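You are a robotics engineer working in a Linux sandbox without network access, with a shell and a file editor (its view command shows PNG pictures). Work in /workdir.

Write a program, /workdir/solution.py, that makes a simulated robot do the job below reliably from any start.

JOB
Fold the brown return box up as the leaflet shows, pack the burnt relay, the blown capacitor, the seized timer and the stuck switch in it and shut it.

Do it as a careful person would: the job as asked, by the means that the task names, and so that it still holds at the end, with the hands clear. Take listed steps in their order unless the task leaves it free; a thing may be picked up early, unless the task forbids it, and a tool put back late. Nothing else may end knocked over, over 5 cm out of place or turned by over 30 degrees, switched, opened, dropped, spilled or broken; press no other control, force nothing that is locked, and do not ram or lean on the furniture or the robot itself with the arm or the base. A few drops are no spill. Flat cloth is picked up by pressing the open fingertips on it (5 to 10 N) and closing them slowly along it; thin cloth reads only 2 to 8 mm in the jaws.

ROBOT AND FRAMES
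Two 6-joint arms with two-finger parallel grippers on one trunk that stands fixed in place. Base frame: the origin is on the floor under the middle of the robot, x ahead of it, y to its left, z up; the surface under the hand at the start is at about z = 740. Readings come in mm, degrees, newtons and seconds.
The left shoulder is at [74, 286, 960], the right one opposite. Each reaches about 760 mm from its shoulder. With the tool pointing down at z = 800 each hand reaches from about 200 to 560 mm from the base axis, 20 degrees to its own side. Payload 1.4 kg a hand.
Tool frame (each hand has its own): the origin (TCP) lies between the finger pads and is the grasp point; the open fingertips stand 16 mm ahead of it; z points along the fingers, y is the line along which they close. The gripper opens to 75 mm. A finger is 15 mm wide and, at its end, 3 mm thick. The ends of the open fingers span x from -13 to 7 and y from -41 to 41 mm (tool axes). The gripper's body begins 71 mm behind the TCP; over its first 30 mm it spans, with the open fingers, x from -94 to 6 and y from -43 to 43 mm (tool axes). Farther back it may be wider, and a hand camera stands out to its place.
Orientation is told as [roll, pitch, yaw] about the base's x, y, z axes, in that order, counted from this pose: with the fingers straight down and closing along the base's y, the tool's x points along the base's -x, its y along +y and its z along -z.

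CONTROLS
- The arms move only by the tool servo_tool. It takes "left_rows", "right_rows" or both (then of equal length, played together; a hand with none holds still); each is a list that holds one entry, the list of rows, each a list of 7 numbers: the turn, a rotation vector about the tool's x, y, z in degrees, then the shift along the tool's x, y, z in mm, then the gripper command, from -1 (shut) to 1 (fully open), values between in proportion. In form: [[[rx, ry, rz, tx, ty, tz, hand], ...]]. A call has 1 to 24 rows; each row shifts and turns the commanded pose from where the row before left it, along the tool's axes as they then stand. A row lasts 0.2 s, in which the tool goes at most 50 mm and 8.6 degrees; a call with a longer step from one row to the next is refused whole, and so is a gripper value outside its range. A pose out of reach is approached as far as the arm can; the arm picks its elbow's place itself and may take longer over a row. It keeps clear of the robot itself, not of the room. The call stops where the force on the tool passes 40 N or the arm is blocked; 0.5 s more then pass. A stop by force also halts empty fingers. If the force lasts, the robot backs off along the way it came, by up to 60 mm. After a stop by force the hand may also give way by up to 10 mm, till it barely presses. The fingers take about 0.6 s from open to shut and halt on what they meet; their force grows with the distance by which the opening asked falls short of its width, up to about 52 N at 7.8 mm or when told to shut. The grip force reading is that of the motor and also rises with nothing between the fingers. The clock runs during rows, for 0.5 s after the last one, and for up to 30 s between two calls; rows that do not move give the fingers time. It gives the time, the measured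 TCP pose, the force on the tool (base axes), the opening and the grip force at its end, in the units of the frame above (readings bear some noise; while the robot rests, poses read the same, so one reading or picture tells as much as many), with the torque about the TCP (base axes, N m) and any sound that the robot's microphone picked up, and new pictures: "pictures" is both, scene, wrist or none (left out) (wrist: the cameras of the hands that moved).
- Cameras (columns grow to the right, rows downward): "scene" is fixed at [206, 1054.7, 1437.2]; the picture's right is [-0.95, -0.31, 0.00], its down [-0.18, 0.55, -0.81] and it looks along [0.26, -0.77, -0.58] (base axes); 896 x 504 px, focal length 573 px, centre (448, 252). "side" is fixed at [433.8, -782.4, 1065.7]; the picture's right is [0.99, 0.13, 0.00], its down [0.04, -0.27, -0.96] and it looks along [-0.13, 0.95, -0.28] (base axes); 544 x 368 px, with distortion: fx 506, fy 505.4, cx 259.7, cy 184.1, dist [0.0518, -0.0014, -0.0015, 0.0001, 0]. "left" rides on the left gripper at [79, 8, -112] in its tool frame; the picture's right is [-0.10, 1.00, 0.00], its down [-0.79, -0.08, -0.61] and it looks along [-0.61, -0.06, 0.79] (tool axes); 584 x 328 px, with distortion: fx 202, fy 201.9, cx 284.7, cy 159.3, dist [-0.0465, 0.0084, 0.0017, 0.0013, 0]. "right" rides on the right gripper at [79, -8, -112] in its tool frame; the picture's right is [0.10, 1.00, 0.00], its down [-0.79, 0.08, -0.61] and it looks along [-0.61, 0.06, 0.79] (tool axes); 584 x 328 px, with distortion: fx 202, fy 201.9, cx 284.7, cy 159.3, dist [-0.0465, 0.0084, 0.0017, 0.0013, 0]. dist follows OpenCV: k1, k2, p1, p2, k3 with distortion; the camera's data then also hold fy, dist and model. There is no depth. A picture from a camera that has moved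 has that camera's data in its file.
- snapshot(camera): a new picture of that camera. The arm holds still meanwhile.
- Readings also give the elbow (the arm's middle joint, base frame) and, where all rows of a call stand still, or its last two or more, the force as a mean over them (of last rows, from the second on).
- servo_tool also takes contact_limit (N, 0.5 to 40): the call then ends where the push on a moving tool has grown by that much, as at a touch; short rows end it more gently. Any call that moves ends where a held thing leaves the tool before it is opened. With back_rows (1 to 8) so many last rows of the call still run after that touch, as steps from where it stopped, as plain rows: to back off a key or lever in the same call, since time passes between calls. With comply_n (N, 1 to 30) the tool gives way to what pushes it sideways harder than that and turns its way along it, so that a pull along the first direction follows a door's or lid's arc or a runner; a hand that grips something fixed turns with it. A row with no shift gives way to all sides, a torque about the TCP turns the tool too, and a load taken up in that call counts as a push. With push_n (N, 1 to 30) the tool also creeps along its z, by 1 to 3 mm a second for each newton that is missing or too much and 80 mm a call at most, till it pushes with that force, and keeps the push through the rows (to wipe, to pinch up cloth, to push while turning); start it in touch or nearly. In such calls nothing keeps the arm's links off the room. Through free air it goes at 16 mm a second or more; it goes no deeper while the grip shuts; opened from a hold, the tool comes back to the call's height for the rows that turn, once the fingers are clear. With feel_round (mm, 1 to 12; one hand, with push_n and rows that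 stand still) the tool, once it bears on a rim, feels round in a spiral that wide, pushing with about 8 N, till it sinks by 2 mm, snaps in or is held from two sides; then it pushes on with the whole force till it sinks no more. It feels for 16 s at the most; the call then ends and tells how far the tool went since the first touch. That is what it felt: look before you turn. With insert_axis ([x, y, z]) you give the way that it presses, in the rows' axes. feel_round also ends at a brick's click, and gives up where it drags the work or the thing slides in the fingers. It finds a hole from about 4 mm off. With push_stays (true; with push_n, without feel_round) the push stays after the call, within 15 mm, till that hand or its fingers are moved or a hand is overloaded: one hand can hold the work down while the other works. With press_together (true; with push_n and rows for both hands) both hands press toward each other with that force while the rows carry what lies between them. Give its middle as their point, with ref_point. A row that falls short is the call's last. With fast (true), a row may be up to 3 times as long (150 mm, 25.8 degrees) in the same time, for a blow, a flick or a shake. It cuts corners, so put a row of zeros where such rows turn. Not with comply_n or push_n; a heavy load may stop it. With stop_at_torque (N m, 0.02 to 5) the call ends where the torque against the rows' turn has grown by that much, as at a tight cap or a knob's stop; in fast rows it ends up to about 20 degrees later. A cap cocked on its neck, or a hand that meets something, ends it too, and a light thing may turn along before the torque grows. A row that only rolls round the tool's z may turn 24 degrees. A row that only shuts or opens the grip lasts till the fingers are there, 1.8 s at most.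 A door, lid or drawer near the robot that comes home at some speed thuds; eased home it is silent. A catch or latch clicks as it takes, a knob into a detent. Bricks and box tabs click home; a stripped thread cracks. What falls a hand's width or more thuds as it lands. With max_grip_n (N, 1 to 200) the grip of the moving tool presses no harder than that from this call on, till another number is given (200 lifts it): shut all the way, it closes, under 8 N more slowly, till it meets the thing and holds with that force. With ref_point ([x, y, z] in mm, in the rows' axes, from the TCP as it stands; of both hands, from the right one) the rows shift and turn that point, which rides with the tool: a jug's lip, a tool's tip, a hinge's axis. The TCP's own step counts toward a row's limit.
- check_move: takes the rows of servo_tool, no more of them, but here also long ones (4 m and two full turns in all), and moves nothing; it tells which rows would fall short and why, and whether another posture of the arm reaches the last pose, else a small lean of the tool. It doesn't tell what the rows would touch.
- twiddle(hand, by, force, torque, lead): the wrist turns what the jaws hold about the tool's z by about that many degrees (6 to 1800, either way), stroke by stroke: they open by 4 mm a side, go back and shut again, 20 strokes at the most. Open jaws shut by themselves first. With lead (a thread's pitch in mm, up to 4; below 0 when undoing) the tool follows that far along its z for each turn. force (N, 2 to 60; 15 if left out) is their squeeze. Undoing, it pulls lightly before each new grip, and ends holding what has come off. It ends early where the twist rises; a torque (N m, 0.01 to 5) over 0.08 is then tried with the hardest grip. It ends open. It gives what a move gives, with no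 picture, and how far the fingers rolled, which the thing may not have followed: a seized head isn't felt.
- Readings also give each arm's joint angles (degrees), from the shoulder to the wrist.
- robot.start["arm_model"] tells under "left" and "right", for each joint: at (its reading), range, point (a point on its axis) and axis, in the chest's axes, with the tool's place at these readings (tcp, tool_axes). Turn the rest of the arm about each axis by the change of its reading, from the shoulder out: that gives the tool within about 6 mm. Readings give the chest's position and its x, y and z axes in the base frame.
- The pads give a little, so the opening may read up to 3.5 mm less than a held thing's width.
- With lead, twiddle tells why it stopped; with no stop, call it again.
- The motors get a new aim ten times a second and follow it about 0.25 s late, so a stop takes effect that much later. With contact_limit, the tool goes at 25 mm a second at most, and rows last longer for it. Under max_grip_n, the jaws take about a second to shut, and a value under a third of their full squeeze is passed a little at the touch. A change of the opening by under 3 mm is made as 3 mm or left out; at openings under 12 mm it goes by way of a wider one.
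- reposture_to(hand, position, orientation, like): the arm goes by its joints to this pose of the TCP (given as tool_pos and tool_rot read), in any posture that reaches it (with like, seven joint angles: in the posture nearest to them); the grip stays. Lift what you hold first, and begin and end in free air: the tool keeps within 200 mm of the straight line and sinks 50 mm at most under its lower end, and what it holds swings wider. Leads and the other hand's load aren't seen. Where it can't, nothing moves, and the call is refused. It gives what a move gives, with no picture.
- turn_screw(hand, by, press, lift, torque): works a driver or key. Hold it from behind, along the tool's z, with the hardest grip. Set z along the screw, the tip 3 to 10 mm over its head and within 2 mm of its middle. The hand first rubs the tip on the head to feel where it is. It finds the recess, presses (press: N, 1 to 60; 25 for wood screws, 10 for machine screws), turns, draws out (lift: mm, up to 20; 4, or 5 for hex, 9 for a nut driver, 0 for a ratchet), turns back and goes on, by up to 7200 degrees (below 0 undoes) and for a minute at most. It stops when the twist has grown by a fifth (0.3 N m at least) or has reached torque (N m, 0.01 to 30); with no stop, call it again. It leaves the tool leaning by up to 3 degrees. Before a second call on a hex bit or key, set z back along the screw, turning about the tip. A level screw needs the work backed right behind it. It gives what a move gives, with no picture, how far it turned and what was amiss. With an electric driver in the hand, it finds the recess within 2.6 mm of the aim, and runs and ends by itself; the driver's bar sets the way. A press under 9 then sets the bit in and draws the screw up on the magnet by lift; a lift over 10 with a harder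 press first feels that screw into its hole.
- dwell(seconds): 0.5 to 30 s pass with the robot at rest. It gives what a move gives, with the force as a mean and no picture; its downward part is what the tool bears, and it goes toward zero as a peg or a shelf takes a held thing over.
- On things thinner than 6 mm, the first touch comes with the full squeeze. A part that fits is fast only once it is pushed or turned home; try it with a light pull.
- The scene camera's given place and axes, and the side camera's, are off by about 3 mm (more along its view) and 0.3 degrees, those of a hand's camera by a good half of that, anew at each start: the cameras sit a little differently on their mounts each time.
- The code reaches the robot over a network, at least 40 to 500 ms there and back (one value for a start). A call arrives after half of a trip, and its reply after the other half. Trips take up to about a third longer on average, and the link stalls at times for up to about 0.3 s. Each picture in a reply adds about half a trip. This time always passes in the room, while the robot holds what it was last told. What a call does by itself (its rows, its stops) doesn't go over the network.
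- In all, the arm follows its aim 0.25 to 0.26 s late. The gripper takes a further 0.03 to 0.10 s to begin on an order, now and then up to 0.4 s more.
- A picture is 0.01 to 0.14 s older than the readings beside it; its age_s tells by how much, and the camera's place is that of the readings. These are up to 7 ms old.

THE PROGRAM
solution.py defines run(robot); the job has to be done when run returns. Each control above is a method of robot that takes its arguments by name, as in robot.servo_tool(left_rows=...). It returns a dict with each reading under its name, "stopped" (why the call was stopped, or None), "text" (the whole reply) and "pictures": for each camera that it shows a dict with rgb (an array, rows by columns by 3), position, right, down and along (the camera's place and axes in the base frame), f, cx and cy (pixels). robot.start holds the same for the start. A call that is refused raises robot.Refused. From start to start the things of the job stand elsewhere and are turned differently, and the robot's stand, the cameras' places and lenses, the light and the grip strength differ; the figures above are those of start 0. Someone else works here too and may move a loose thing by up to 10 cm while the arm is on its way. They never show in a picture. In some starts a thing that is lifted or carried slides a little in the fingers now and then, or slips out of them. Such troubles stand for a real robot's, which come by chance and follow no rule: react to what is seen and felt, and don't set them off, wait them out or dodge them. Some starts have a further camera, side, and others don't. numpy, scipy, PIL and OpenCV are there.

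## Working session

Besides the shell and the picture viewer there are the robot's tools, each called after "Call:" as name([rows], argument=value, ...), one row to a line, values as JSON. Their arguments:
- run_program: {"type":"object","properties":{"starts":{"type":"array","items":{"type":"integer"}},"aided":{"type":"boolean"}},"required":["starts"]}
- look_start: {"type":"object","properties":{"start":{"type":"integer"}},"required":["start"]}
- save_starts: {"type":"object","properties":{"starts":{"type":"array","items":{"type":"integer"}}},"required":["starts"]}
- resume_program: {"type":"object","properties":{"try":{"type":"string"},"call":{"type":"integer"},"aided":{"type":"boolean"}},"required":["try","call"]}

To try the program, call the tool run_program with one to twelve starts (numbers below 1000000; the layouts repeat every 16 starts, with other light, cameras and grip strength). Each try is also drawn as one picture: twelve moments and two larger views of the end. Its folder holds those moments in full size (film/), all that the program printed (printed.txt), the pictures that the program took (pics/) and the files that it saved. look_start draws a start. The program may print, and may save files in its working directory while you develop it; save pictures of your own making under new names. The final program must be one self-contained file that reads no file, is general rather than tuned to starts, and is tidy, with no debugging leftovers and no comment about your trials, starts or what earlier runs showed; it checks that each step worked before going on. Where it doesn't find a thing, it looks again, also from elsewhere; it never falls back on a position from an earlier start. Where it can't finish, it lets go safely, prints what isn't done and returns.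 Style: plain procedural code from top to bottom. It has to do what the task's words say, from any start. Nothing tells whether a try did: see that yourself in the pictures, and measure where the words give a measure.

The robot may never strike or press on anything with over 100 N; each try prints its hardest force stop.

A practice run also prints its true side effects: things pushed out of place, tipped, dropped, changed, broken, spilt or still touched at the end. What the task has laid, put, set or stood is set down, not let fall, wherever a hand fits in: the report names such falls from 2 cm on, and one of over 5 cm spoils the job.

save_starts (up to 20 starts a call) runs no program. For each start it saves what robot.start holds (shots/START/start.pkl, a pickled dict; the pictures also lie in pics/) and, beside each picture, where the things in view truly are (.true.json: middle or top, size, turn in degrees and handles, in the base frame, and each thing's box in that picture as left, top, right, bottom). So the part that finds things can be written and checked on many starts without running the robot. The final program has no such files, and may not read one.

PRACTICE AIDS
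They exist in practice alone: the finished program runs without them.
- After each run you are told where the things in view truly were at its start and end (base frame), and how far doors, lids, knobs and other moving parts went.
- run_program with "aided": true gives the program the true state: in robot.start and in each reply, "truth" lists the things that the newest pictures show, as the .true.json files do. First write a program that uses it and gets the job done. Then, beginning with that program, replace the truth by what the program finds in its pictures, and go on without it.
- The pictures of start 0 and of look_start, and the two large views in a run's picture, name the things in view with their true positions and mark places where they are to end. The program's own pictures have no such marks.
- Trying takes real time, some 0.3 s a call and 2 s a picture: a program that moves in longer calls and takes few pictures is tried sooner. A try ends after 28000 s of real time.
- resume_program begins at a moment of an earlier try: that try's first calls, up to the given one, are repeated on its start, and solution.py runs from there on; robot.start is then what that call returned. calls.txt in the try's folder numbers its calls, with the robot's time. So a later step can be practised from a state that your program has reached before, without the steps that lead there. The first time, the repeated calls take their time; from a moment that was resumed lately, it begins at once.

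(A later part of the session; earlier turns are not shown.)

```bash
cd /workdir; cat p/e_fold.py
```

```text
# ---------------------------------------------------------------- ways of handling the card

def crease(middle, out, up=UP):
    """A crease by a point of it, the way out along its flat panel, and the way in which that folds."""
    return SimpleNamespace(middle=middle, out=out, up=up, axis=np.cross(out, up), swing=np.eye(3))


def ray(K, a):
    return K.out * cos(a) + K.up * sin(a)


def arc(K, a, r):
    return K.middle + r * ray(K, a)


def polar(K, point):
    x, y = np.array([K.out, K.up]) @ (point - K.middle)
    return wrap(heading((x, y)) - 90) + 90, np.hypot(x, y)


def poise(hand, u, v, toward, work, lean=26, above=60):
    """Brings a hand over a point that it is to hold down, and the other to its place, axes and opening for work."""
    place = at(u, v, 3)
    R = across(hand, place, toward, lean, toward)
    R = swing_to_reach(hand, toward, [(place + 90 * UP, R), (place + 30 * toward, R)]) @ R
    go_both(**{hand: (place + above * UP, R, 0), OTHER[hand]: work})
    look(hand)
    return at(u, v, 3), R


def take_wall(hand, u, v, R, newtons):
    """Grips a side wall. Gives the tool axes that it is held with."""
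    before = S.heading
    go(hand, at(u, v, 28) - 50 * R[:, 2], R, 40)
    look(hand)
    place, R = at(u, v, 28), turn(UP, S.heading - before) @ R
    ahead = lag(hand)
    move(hand, [to(place + ahead - 35 * R[:, 2], R), to(place + ahead)], step=15)
    settle(hand, place)
    if not 0.8 < grip(hand, newtons) < 5 or tip(hand)[2] > place[2] + 10:
        raise Trouble('the %s hand missed the side wall' % hand)
    return R


def walls_up():
    return [side for side in HANDS[::-1] if fold(side + ' side') > 70]


def slide(station):
    """Draws the box over the table by a side wall."""
    for hand, side, v in product(HANDS[::-1], walls_up(), (0, -35, 35)):
        point, R = np.array([91.5 * SIGN[side], v]), across(hand, at(91.5 * SIGN[side], v), S.U)
        path = sliding_path(point, R, station)
        if all(reaches(hand, place + z * UP, Q) for place, Q in path for z in (0, 60)):
            break
    else:
        raise Trouble('the box is out of reach')
    rest(OTHER[hand])
    path = sliding_path(point, take_wall(hand, *point, R, 30), station)
    ahead = lag(hand) * UP
    move(hand, [to(place + ahead, Q) for place, Q in path[1:]], step=16, swing=5)
    settle(hand, path[-1][0])
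    held = opening(hand) > 0.8
    release(hand, 30, 55 * UP)
    believe(np.r_[station[:2], S.fit[2:FOLDS], station[2], S.fit[FOLDS + 1:]])
    if not held:
        raise Trouble('the box slipped from the %s hand' % hand)
    look(hand, 14, 5)


def sliding_path(point, R, station):
    """Places and axes for a hand that holds a point (u, v) of the box while that goes to a station."""
    change = station - box_pose()
    change[2] = wrap(change[2])
    return [(np.array([*placed(box_pose() + k * change, point), S.origin[2] + 28]), turn(UP, k * change[2]) @ R)
            for k in np.linspace(0, 1, 7)]


def bring(station):
    """Gets the box to a station unless it is there."""
    for _ in range(3):
        if misplaced(box_pose(), station) < 1.5:
            return
        slide(station) if walls_up() else push_blank()
    raise Trouble('the box would not go into place')


def finger(hand, K, a):
    """Tool axes for pushing a panel over with the shut fingers. They turn with it, so as to bear on its edge."""
    return turn(K.axis, -np.interp(a, [36, 65, 100, 130], [48, 20, -6, 12])) @ K.swing @ across(hand, K.middle, K.out)


def sweeping_start(hand, K, length, pitch=0):
    """Sets the swing that a hand needs all through folding a panel. Gives the place, axes and opening to start at."""
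    for swing in sorted(range(-40, 41, 5), key=abs):
        K.swing = turn(S.U, pitch) @ turn(K.out, swing)
        if all(reaches(hand, arc(K, a, length + r), finger(hand, K, a)) for a, r in ((8, 25), (35, 70), (100, 0), (160, 25))):
            return arc(K, 0, length + 28) + 65 * UP, finger(hand, K, 0), 0
    raise Trouble('the %s hand cannot reach its work' % hand)


def get_under(hand, K, length, depth=10):
    """Feels for the table beside a panel, then slips the shut fingertips under its edge."""
    R, ahead = finger(hand, K, 0), lag(hand) * [1, 1, 0]
    spot = arc(K, 0, length + 22) + ahead
    move(hand, [to(spot + 15 * UP), pressing(hand, spot, R, -3 * UP)], step=14)
    K.middle[2] = tip(hand)[2]
    move(hand, [to(arc(K, 0, length + 22) + ahead + 2 * UP, R), to(arc(K, 0, length + 4) + 2 * UP),
                to(arc(K, 0, length - depth - 5) + 3 * UP)], step=12)


def sweep(hand, K, length, stands, press):
    """Pushes a panel that stands at an angle on round its crease, presses it flat if told to, and lets it come back.

    The arm is soft, so it is led ahead of the panel; the holding hand tells how far the card gives way."""
    push, lever = 3.8 if stands < 40 else 1.5, length - 12
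    peak = np.interp(stands, [40, 58, 70], [116, 122, 108]) if press else 100
    middle, held = K.middle, tip(OTHER[hand])
    a, r = polar(K, tip(hand))
    for _ in range(14):
        b = min(a + 30, peak + 4)
        radius = lever if b > 90 else r + np.clip(lever - max(60 - b, 0) / 7 - r, -5.5, 10)
        place, onward = K.middle + radius * (cos(b) * K.out + sin(min(b, 80)) * UP), ray(K, np.clip(b + 90, 126, 173))
        move(hand, [pressing(hand, place, finger(hand, K, b), push * onward)], step=20)
        push = np.clip(push + 0.11 * (place - tip(hand)) @ onward, 1, 12)
        K.middle = middle + K.out * (K.out @ (tip(OTHER[hand]) - held))
        a, r = polar(K, tip(hand))
        if a > peak - 8 or r > length + 8:
            break
    R = finger(hand, K, a)
    if a > 60 and r > length + 1:
        path = [to(tip(hand) + 45 * UP, R)]
    else:
        if press and a > 90:
            a, R = 165, finger(hand, K, 165)
            move(hand, [pressing(hand, arc(K, b, lever), R, (push + share * (press - push)) * ray(K, b + 92))
                        for b, share in ((135, 0.1), (152, 0.3), (a, 1))], step=14)
        path = [to(arc(K, b, lever), R) for b in np.linspace(a, 0.42 * a, 5)] + [to(arc(K, 0.42 * a, length + 25))]
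    move(hand, path + [to(K.middle + 35 * K.out + 105 * UP)], step=20)


def rock(end):
    """Gives the front wall (end -1) or the back wall (1) its first bend by rocking the tray over that crease."""
    for hand, s in product(HANDS[::-1], (-1, 1)):
        R = turn(S.U, 24 * end) @ across(hand, at(91.5 * s, 35 * end), S.U)
        if all(reaches(hand, *rocked(91.5 * s, end, R, a)) for a in (-8, 0, 58)):
            break
    else:
        raise Trouble('the box is out of reach')
    rest(OTHER[hand])
    R = take_wall(hand, 91.5 * s, 35 * end, R, 50)
    move(hand, [pressing(hand, *rocked(91.5 * s, end, R, a), -9 * min(1, a / 14) * UP) for a in (14, 28, 42, 55)], step=20)
    move(hand, [to(*rocked(91.5 * s, end, R, a)) for a in (36, 18, 0)], step=20)
    release(hand, 30, -55 * R[:, 2])


def rocked(u, end, R, a):
    T, pivot = turn(S.U, -a * end), at(0, 81.6 * end)
    return pivot + T @ (at(u, 35 * end, 28) - pivot), T @ R


# ---------------------------------------------------------------- the sides and their ears

def edge_axes(hand, K, lean, corner):
    """Tool axes for lifting the blank's far edge; with corner, that end of the fingertip is lowest and leads."""
    R, end = across(hand, arc(K, 0, 212), K.out, lean), S.V * np.sign(corner)
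    return turn(np.cross(UP, end), abs(corner)) @ turn(np.cross(K.out, end), abs(corner)) @ R if corner else R


def lift_edge(hand, K, R, push):
    """Lifts the flat blank by its edge, which clings to a finger's pad. Tells whether that held."""
    ref = pad(R, K.out, 70)
    spot = arc(K, 0, 247) + lag(hand) * [1, 1, 0]
    move(hand, [to(spot + 18 * UP, R), pressing(hand, spot, R, -4 * UP, ref)], ref, step=14)
    K.middle[2] = tip(hand, ref)[2]
    move(hand, [pressing(hand, arc(K, 0, 232), R, -n * K.out - 5 * UP, ref) for n in (3, push)], ref, step=10)
    r, path = polar(K, tip(hand, ref))[1], []
    for a in (0, 3, 6, 10, 16, 25, 35, 45, 56, 42, 28):
        Q = turn(K.axis, 0.7 * a) @ R
        Q = swing_to_reach(hand, Q[:, 1], [(arc(K, a, r - 40), Q)], ref, 70) @ Q
        path.append(pressing(hand, arc(K, a, r), Q, ray(K, a + 90) - push * ray(K, a), ref))
    for part in (path[:6], path[6:9]):
        move(hand, part, ref, step=20)
        if polar(K, tip(hand, ref))[1] < r - 4.5 * push:
            move(hand, [to(arc(K, 25, r + 30), R), to(arc(K, 0, 250) + 50 * UP)], ref)
            return False
    move(hand, path[9:] + [to(arc(K, 27, r + 22), R), to(arc(K, 22, r + 50))], ref)
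    return True


def bend_side(side):
    """Gives a side wall its first bend: one hand holds it down, the other tilts the rest of the blank up."""
    s, hand, name = SIGN[side], OTHER[side], side + ' side'
    bring(FLAT_STATION)
    inward = -s * S.U
    R = across(hand, at(-120 * s, 0), inward, 5)
    pin(side, *poise(side, 116 * s, 20, inward, (at(-120 * s, 0, 60), R, 70), 35, 45), 20, 3 * inward)
    look(hand)
    K = crease(at(91.5 * s, 0), -s * S.U)
    for lean, corner, push in ((5, 7, 6), (5, -7, 6), (16, 0, 6), (10, 7, 9), (10, -7, 9)):
        if lift_edge(hand, K, edge_axes(hand, K, lean, corner), push):
            break
    unpin(side)
    expect(name, 16)
    look(side, 14, 4, [(name, 0, 36)])
    if fold(name) < 9:
        raise Trouble('the %s did not bend' % name)


def raise_side(side):
    """Folds a side wall far over, so that it springs back to upright."""
    s, holder, name = SIGN[side], OTHER[side], side + ' side'
    bring(FLAT_STATION)
    for press in (27, 31, 34):
        K = crease(at(91.5 * s, 0, 1.5), s * S.U)
        pin(holder, *poise(holder, -40 * s, 0, K.out, sweeping_start(side, K, 49)), 22, 4 * K.out)
        look(side)
        K.middle = at(91.5 * s, 0, 1.5)
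        get_under(side, K, 49)
        sweep(side, K, 49, fold(name), press)
        unpin(holder)
        expect(name, 86)
        for end in ('front', 'back'):
            expect('%s %s ear' % (side, end), -25)
        go(holder, at(25 * s, -20, 105), upright(S.heading))
        look(holder, unsure=[(name, 0, 112), (side + ' front ear', -60, 10), (side + ' back ear', -60, 10)])
        if fold(name) > 83:
            return
    if fold(name) < 78:
        raise Trouble('the %s does not stand' % name)


def ear_crease(side, end):
    s = SIGN[side]
    K = crease(at(91.5 * s, 78.3 * end, 28), end * S.V, -s * S.U)
    K.swing = swing_to_reach(side, S.U, [(arc(K, a, 42) + 52 * UP, ear_axes(K, a)) for a in (-30, 0, 50)])
    return K


def ear_axes(K, a):
    return turn(K.axis, a) @ K.swing @ upright(S.heading)


def swing_ear(hand, K, start):
    """Grips an ear and turns it inward."""
    R, ahead = ear_axes(K, max(start, -30)), lag(hand)
    move(hand, [to(arc(K, start, 38) + ahead + 35 * UP, R, 50), to(arc(K, start, 38) + ahead)], step=15)
    if 0.8 < grip(hand, 25) < 5:
        move(hand, [pressing(hand, arc(K, a, 38), ear_axes(K, a), 1.5 * ray(K, a + 90))
                    for a in np.linspace(max(start, -30), 68, 8)[1:]], step=12)
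    release(hand, 30, 45 * UP)


def pinch_ear(hand, K, start, lead):
    """Pushes an ear on round with one finger, and pinches it flat against its side wall.

    The finger widens upward, so it meets the ear by lead nearer to the crease than its tip is."""
    R = ear_axes(K, 0)
    ref = pad(R, K.up, 60)
    path = [pressing(hand, arc(K, a, np.interp(a, [start, 70], [50 - lead, 35])) + lead * K.out - 2 * UP, R,
                     (a > start) * 1.5 * ray(K, a + 90), ref) for a in np.linspace(start, 130, 7)]
    move(hand, [to(path[0][0] + 45 * UP, R, 60)], ref, step=30)
    move(hand, path, ref, step=14)
    flat = K.middle - 31 * K.out + 2 * K.up - 3 * UP
    move(hand, [to(flat + lag(hand) * [0.5, 0.5, 0], R, 0, 5), to(None, rows=2)], max_grip_n=30)
    away = flat + 8 * K.up + (42 + lead) * K.out
    move(hand, [to(flat + 8 * K.up + 6 * K.out, R, 50, 3), to(away), to(away + 50 * UP)], step=18)


def fold_ear(side, end):
    s, holder, name = SIGN[side], OTHER[side], side + (' back ear' if end > 0 else ' front ear')
    bring(FLAT_STATION)
    K = ear_crease(side, end)
    work = arc(K, fold(name), 38) + 48 * UP, ear_axes(K, np.clip(fold(name), -30, 0)), 50
    pin(holder, *poise(holder, -42 * s, -25 * end, s * S.U, work))
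    look(side, unsure=[(name, -60, 100)])
    if fold(name) < 10:
        swing_ear(side, ear_crease(side, end), fold(name))
        expect(name, 30)
        look(side, unsure=[(name, -60, 100)])
    if fold(name) >= 5:
        pinch_ear(side, ear_crease(side, end), fold(name) - (35 if end > 0 else 50), 7 if end > 0 else 23)
        expect(name, 88)
        look(side, unsure=[(name, -60, 100)])
    unpin(holder)
    if fold(name) < 80:
        raise Trouble('the %s does not stay in' % name)


# ---------------------------------------------------------------- the front wall

def straddling(K, v, z, gap, lean, push, down, rows=0):
    """A waypoint with the right hand's outer fingertip at v and z from the front crease, pushing in and down."""
    place = K.middle - v * K.out + (z - 1.5) * UP + gap / 2 * (UP * sin(lean) - K.out * cos(lean))
    return pressing('right', place, across('right', K.middle, K.out, lean), -push * K.out - down * UP, TIP, gap, rows)


def roll_front():
    """Stands the front wall up and rolls the inner wall down over the ears, between the fingers."""
    K = crease(at(0, -81.7, 1.5), -S.V)
    R = across('right', K.middle, K.out, 50)
    pin('left', *poise('left', -10, 16, K.out, (arc(K, 0, 130) + 70 * UP, R, 0), 30, 70), 20, 3 * K.out)
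    look('right', unsure=[('front wall', 0, 60)])
    if fold('front wall') < 6:
        raise Trouble('the front wall did not bend')
    K = crease(at(0, -81.7, 1.5), -S.V)
    get_under('right', K, 102)
    move('right', [pressing('right', arc(K, a, np.interp(a, [45, 70], [93, 86])), R, 1.8 * ray(K, a + 90) - (a < 50) * 1.5 * ray(K, a))
                   for a in range(20, 71, 10)], step=14)
    move('right', [straddling(K, *pose) for pose in (
        (-60, 40, 56, 50, 1.5, 0, 4), (-36, 44, 56, 50, 2, 0), (-18, 42, 56, 50, 3, 1), (-3, 36, 56, 50, 4, 2),
        (-3, 35, 46, 36, 4, 3))], step=10, max_grip_n=200)
    for pose in ((34, 34, 32, 4, 5, 3), (33, 28, 22, 4, 9, 3), (30, 28, 0, 3, 12)):
        move('right', [straddling(K, -3, *pose)], step=10)
    for z, down in ((16, 12), (12, 17), (12, 23)):
        if tip('right')[2] > K.middle[2] + 15:
            move('right', [straddling(K, -3, z, 28, 0, 2, down)], step=8)
    for gap in (22, 16, 10):
        move('right', [straddling(K, -3, 12, gap, 0, 1, 0, 2)])
    for name, angle in (('front wall', 52), ('wall top', 56), ('inner wall', 32)):
        expect(name, angle)
    if not 6.5 < grip('right', 25) < 12:
        raise Trouble('the inner wall did not roll in')
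    wall = tip('right') * [1, 1, 0] + (K.middle[2] + 24) * UP
    release('right', 20, wall - tip('right'))
    return wall


def seat_tabs(wall):
    """Holds the doubled wall lightly and pushes it down till both tabs have clicked, then presses its top square."""
    R = across('right', wall, S.V)
    for u, squeeze, push in ((0, 9, 30), (0, 14, 35), (40, 12, 33), (-40, 12, 33)):
        if S.clicks < 2:
            move('right', [to(wall + u * S.U + lag('right'), R)], step=15)
            grip('right', squeeze)
            ahead = lag('right') * [1, 1, 0]
            move('right', [pressing('right', tip('right') + ahead - 0.25 * push * UP, R, -push * UP)], step=5)
            move('right', [to(tip('right') + ahead, R), to(None, gap=20)], step=15)
    release('right', 22 if S.clicks > 1 else 60, 70 * UP)
    unpin('left')
    rest('left')
    if S.clicks < 2:
        raise Trouble('the tabs did not click into their slots')
    for name in ('front wall', 'wall top', 'inner wall', 'left front ear', 'right front ear', 'left side', 'right side'):
        expect(name, 90)
    top, R = wall + 2 * S.V + 28 * UP, across('right', wall, S.U)
    move('right', [to(top + 18 * UP, R, 40)])
    settle('right', top + 12 * UP)
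    ahead = lag('right') * [1, 1, 0]
    move('right', [to(top + ahead), pressing('right', top + ahead, R, -34 * UP)], step=5)
    move('right', [to(top + ahead, R), to(top + 45 * UP)], step=20)


def fold_front():
    bring(MAIN_STATION)
    if fold('front wall') < 10:
        rock(-1)
        expect('front wall', 22)
    S.clicks = 0
    seat_tabs(roll_front())
    look('right', 14, 4)


# ---------------------------------------------------------------- the lid

def bend_back():
    """Bends the back wall a little, so that the lid floats over the table."""
    bring(MAIN_STATION)
    rock(1)
    expect('back wall', 16)
    expect('lid', 1)
    go('right', at(0, 20, 110), upright(S.heading), 75)
    look('right', 14, 4, [('back wall', 0, 36)] + [(side + ' back ear', 60, 100) for side in HANDS])
    if fold('back wall') < 8:
        for side in HANDS:
            if fold(side + ' back ear') < 84:
                fold_ear(side, 1)
        raise Trouble('the back wall did not bend')


def fold_on_lid(hand, name, u, v, out, length, press, pitch):
    """Gets under a panel of the floating lid, holds the lid down with the other hand and folds the panel."""
    holder = OTHER[hand]
    K = crease(at(u, v, 1.5), out)
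    held = poise(holder, -u / 6, 192, out, sweeping_start(hand, K, length, pitch), above=85)
    look(hand)
    K.middle = at(u, v, 1.5)
    get_under(hand, K, length, 20)
    move(hand, [pressing(hand, arc(K, 0, length - 21) + lag(hand) * [1, 1, 0], finger(hand, K, 0), -7 * UP - 1.5 * out)], step=12)
    pin(holder, *held, 22, 4 * out)
    sweep(hand, K, length, fold(name), press)
    unpin(holder)
    expect(name, 90 if press else 50)
    if press:
        place, R = at(0, 160, 105), across(holder, S.origin, out, 12, out)
        go(holder, place, swing_to_reach(holder, out, [(place, R)]) @ R)
    look(holder if press else hand, 10, 3, [(name, 0, 112), ('back wall', 0, 36)])


def fold_wing(side):
    for _ in range(3):
        bring(WING_STATIONS[side])
        fold_on_lid(side, side + ' wing', 86.7 * SIGN[side], 220, SIGN[side] * S.U, 42, 15, 18)
        if fold(side + ' wing') > 85:
            return
    if fold(side + ' wing') < 78:
        raise Trouble('the %s wing does not stand' % side)


def fold_flap():
    """Folds the flap only so far that it stays springy and will hold the lid shut."""
    for _ in range(3):
        bring(MAIN_STATION)
        fold_on_lid('left', 'flap', 0, 283.7, S.V, 40, 0, 0)
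        if fold('flap') > 37:
            return
    raise Trouble('the flap did not fold')


def behind_lid(wall, lid, r, off):
    """The point off the lid's outer face, r from its crease, with the back wall and the lid at these angles."""
    return on_panel('lid', 0, 130.4 + r, -off, {'back wall': wall, 'lid': lid})


def raise_back():
    bring(MAIN_STATION)
    R = across('left', at(0, 200), S.V, 50)
    pin('right', *poise('right', 0, 5, S.V, (at(0, 350, 90), R, 0), 18, 75))
    look('left', unsure=[('back wall', 0, 56)])
    wall, lid = fold('back wall'), fold('lid')
    under = behind_lid(wall, lid, 125, 18)
    under[2] = max(under[2], TABLE + 3)
    move('left', [to(under + 70 * S.V), to(under)], step=20)
    move('left', [to(behind_lid(wall + (90 - wall) * k, lid, 120, 12 - 9 * k)) for k in (0.2, 0.4, 0.6, 0.8, 1)]
         + [to(behind_lid(90, *point)) for point in ((lid, 120, 25), (0, 25, 25), (0, 20, 3), (0, 20, -18))], step=20)
    move('left', [to(at(0, 150, 80)), to(at(0, 280, 90))])
    unpin('right')
    expect('back wall', 30)
    expect('lid', 3)
    look('right', 14, 4, [('back wall', 10, 70), ('lid', 0, 36)])
    if fold('back wall') < 21:
        raise Trouble('the back wall did not come up')


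# ---------------------------------------------------------------- packing and shutting

SLOTS = ((38, 32), (-38, 32), (38, -27), (-38, -27))


def in_tray(place):
    return np.all(np.abs(in_box(place)[:2]) < (90, 80))


def parts_in_box():
    """Where in the box the right hand's camera sees parts."""
    go('right', at(-10, -15, 95), upright(0, 5), 75)
    view = look('right')
    return [in_box(part.place) for part in parts_near(righted(view, S.fit[3:6]), S.origin, 100, PART_TOP + 3)
            if in_tray(part.place)]


def pack_part(part):
    slot = max(SLOTS, key=lambda slot: min(apart(np.array([*slot, 0]), S.packed), 50))
    goal = at(*slot, 3)
    taken = take_part(part, [(goal, S.heading - 90, 25)], S.spots)
    if not taken:
        S.spots.append(part.place)
    elif taken[1] is not goal:
        if put_down(*taken, 65):
            S.spots.append(taken[1])
    elif carry(taken[0], at(*slot, S.level + 68), taken[2], S.level + 68):
        look(taken[0])
        if put_down(taken[0], at(*slot, 3), taken[2], 0):
            S.packed.append(np.array([*slot, 0]))


def pack():
    bring(MAIN_STATION)
    rest('left')
    S.room_at = lambda place: off_blank(place, box_pose()) > 40
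    S.spots, S.parked, S.surveys = S.spots + S.parked, [], 0
    for _ in range(24):
        if not S.spots or len(S.packed) >= len(PARTS) and not S.surveys:
            if len(parts_in_box()) >= len(PARTS) or len(S.packed) >= len(PARTS) and S.surveys:
                return
            S.spots = [spot for spot in survey() if not in_tray(spot)]
            continue
        spot = S.spots.pop()
        seen = [part for part in inspect(spot) if not in_tray(part.place)]
        if seen and not (in_tray(spot) and apart(seen[0].place, S.spots) < 30):
            S.spots = [spot for spot in S.spots if apart(spot, [seen[0].place]) > 30]
            if len(S.packed) >= len(PARTS):
                S.packed = parts_in_box()
            pack_part(seen[0])
        elif in_tray(spot):
            S.packed.append(in_box(spot))
    raise Trouble('only %d of the parts are in the box' % len(S.packed))


def by_hinge(ahead, above):
    return at(0, 81.5 - ahead, 50.4 + above)


def move_both(left, right, left_ref, right_ref, step):
    play({'left': spread('left', left, left_ref, step, 8), 'right': spread('right', right, right_ref, step, 8)})


def lean_lid_over(L, low):
    """The left hand's open jaws stand the back wall up and tip the lid over the tray, which the right hand stops."""
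    R = across('right', at(0, -80), -S.V, 45)
    go_both((at(0, 350, 60), L, 75), (at(0, -140, 75), R, 0))
    look('right', unsure=[('back wall', 10, 90), ('lid', 0, 80)])
    stop = at(0, -86, 28) + lag('right')
    look('left')
    back = at(0, 83, 30)
    move_both([to(back + 200 * S.V)], [to(stop - 25 * S.V), to(stop)], low, TIP, 15)
    move_both([pressing('left', back + v * S.V, L, -2.5 * S.V - down * UP, low) for v, down in ((55, 0), (25, 1), (0, 2))],
              [pressing('right', stop, R, 2 * S.V, rows=10)], low, TIP, 14)
    move_both([pressing('left', tip('left', low), L, -S.V - 2.2 * UP, low)],
              [to(stop, R, rows=2), to(stop - 60 * S.V + 30 * UP), to(stop - 50 * S.V + 95 * UP, R, 30)], low, TIP, 25)
    expect('back wall', 90)
    expect('lid', 62)
    look('right', unsure=[('lid', 46, 82), ('flap', 26, 100)])


def tuck_flap(L, low):
    """The right hand's jaws take the corner between lid and flap, fold the flap in and lower it behind the front wall."""
    R = across('right', at(0, -80), -S.V, 45)
    under = pad(R, -S.V, 30)
    back, ahead = tip('left', low), lag('right', under)
    move('right', [to(on_panel('flap', 0, 283.7 + 27, lift) + ahead, R) for lift in (-22, -2)], under, step=12)
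    for stage in (((162, 34, 0.5, 1), (153, 27, 2, 1)), ((145, 25, 3, 1), (143, 24, 3.5, 1)), ((142, 23, 3.5, 1), (142, 2, 3.5, 3))):
        given = (tip('left', low) - back) @ S.V
        move_both([pressing('left', back, L, -(1 + push) * S.V - (1 + down) * UP, low, rows=4) for _, _, push, down in stage],
                  [pressing('right', by_hinge(x - given, z), R, push * S.V - down * UP, under, rows=4)
                   for x, z, push, down in stage], low, under, 12)
    move_both([pressing('left', back, L, -2 * S.V - 7 * UP, low, rows=3)],
              [to(None, rows=3), to(by_hinge(160, 8), R, rows=4), to(by_hinge(200, 25)), to(by_hinge(190, 70))], low, under, 15)
    believe(np.r_[at(0, given), S.fit[3:]])


def shut_lid():
    if misplaced(box_pose(), MAIN_STATION) > 4:
        bring(MAIN_STATION)
    L = across('left', at(0, 80), S.V, 38)
    low = pad(L, S.V, 75)
    lean_lid_over(L, low)
    tuck_flap(L, low)
    R, rim = across('right', at(0, -67), S.V), at(0, -67, 52)
    go('right', rim + 45 * UP, R, 22, clear=0)
    ahead = lag('right') * [1, 1, 0]
    move('right', [to(rim + ahead), pressing('right', rim + ahead, R, -10 * UP)], step=8)
    down = tip('right')[2] < rim[2] + 12
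    move('left', [to(tip('left', low) + 5 * S.V, L), to(tip('left', low) + 40 * S.V + 60 * UP)], low, step=15)
    move('right', [to(rim + ahead, R), to(rim + 20 * UP, rows=3), to(rim + 95 * UP - 20 * S.V, R, 75)], step=15)
    rest('left')
    expect('lid', 90)
    expect('flap', 88)
    look('right', 14, 4, [('lid', 30, 94), ('back wall', 50, 92)])
    if not down or fold('lid') + fold('back wall') < 164:
        expect('flap', 55)
        raise Trouble('the lid does not stay shut')


# ---------------------------------------------------------------- the job

STEPS = [('find the box', first_look), ('clear the table', clear_table),
         ('bend the left side', bend_side, 'left'), ('bend the right side', bend_side, 'right'),
         ('raise the left side', raise_side, 'left'), ('raise the right side', raise_side, 'right'),
         ('fold in the right front ear', fold_ear, 'right', -1), ('fold in the left front ear', fold_ear, 'left', -1),
         ('fold in the right back ear', fold_ear, 'right', 1), ('fold in the left back ear', fold_ear, 'left', 1),
         ('fold the front wall', fold_front), ('bend the back wall', bend_back),
         ('fold the right wing', fold_wing, 'right'), ('fold the left wing', fold_wing, 'left'),
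         ('fold the flap', fold_flap), ('raise the back wall', raise_back),
         ('pack the parts', pack), ('shut the lid', shut_lid)]
ATTEMPTS = 4


def begin(robot):
    S.robot, S.reply = robot, robot.start
    S.command = {hand: read_pose(hand) for hand in HANDS}
    S.gap = {hand: opening(hand) for hand in HANDS}
    S.twist, S.pinned, S.carrying, S.changed = dict.fromkeys(HANDS, 0), {}, None, []
    S.camera, S.compared, S.offset = 'scene', set(), {camera: np.zeros(3) for camera in ('scene', *HANDS)}
    S.creased = np.zeros(len(PANELS), bool)
    S.spots, S.parked, S.packed, S.missed, S.surveys, S.clicks = [], [], [], [], 0, 0
    S.first_views = [make_view(camera, robot.start['pictures'][camera]) for camera in ('scene', *HANDS)]
    believe(np.r_[430, 130, TABLE, np.zeros(3 + len(PANELS))])


def let_go():
    """Sets down what is carried, and draws both hands back from the box."""
    if S.carrying:
        S.spots.append(S.carrying[1])
        put_down(*S.carrying, 68)
    for hand in sorted(HANDS, key=lambda hand: hand in S.pinned):
        if hand in S.pinned:
            unpin(hand)
        elif tip(hand)[2] < TABLE + 70:
            S.command[hand] = read_pose(hand)
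            release(hand, np.clip(opening(hand) + 12, 25, 75), -70 * read_pose(hand)[1][:, 2])


def carry_out(what, step, *arguments):
    """Does a step, and starts it anew after trouble. Tells whether it got done."""
    S.changed, S.margin = [], 10
    for attempt in range(ATTEMPTS):
        try:
            if attempt:
                let_go()
                find_again()
            step(*arguments)
            return True
        except (Trouble, S.robot.Refused) as trouble:
            print('Trouble when trying to %s: %s.' % (what, trouble))
    return False


def run(robot):
    begin(robot)
    todo = list(STEPS)
    while todo and carry_out(*todo[0]):
        todo.pop(0)
    try:
        let_go()
        for hand in HANDS:
            rest(hand)
    except (Trouble, robot.Refused) as trouble:
        print('The hands could not be drawn back: %s.' % trouble)
    print('Not done: %s.' % ', '.join(step[0] for step in todo) if todo else 'The box is folded, packed and shut.')
```

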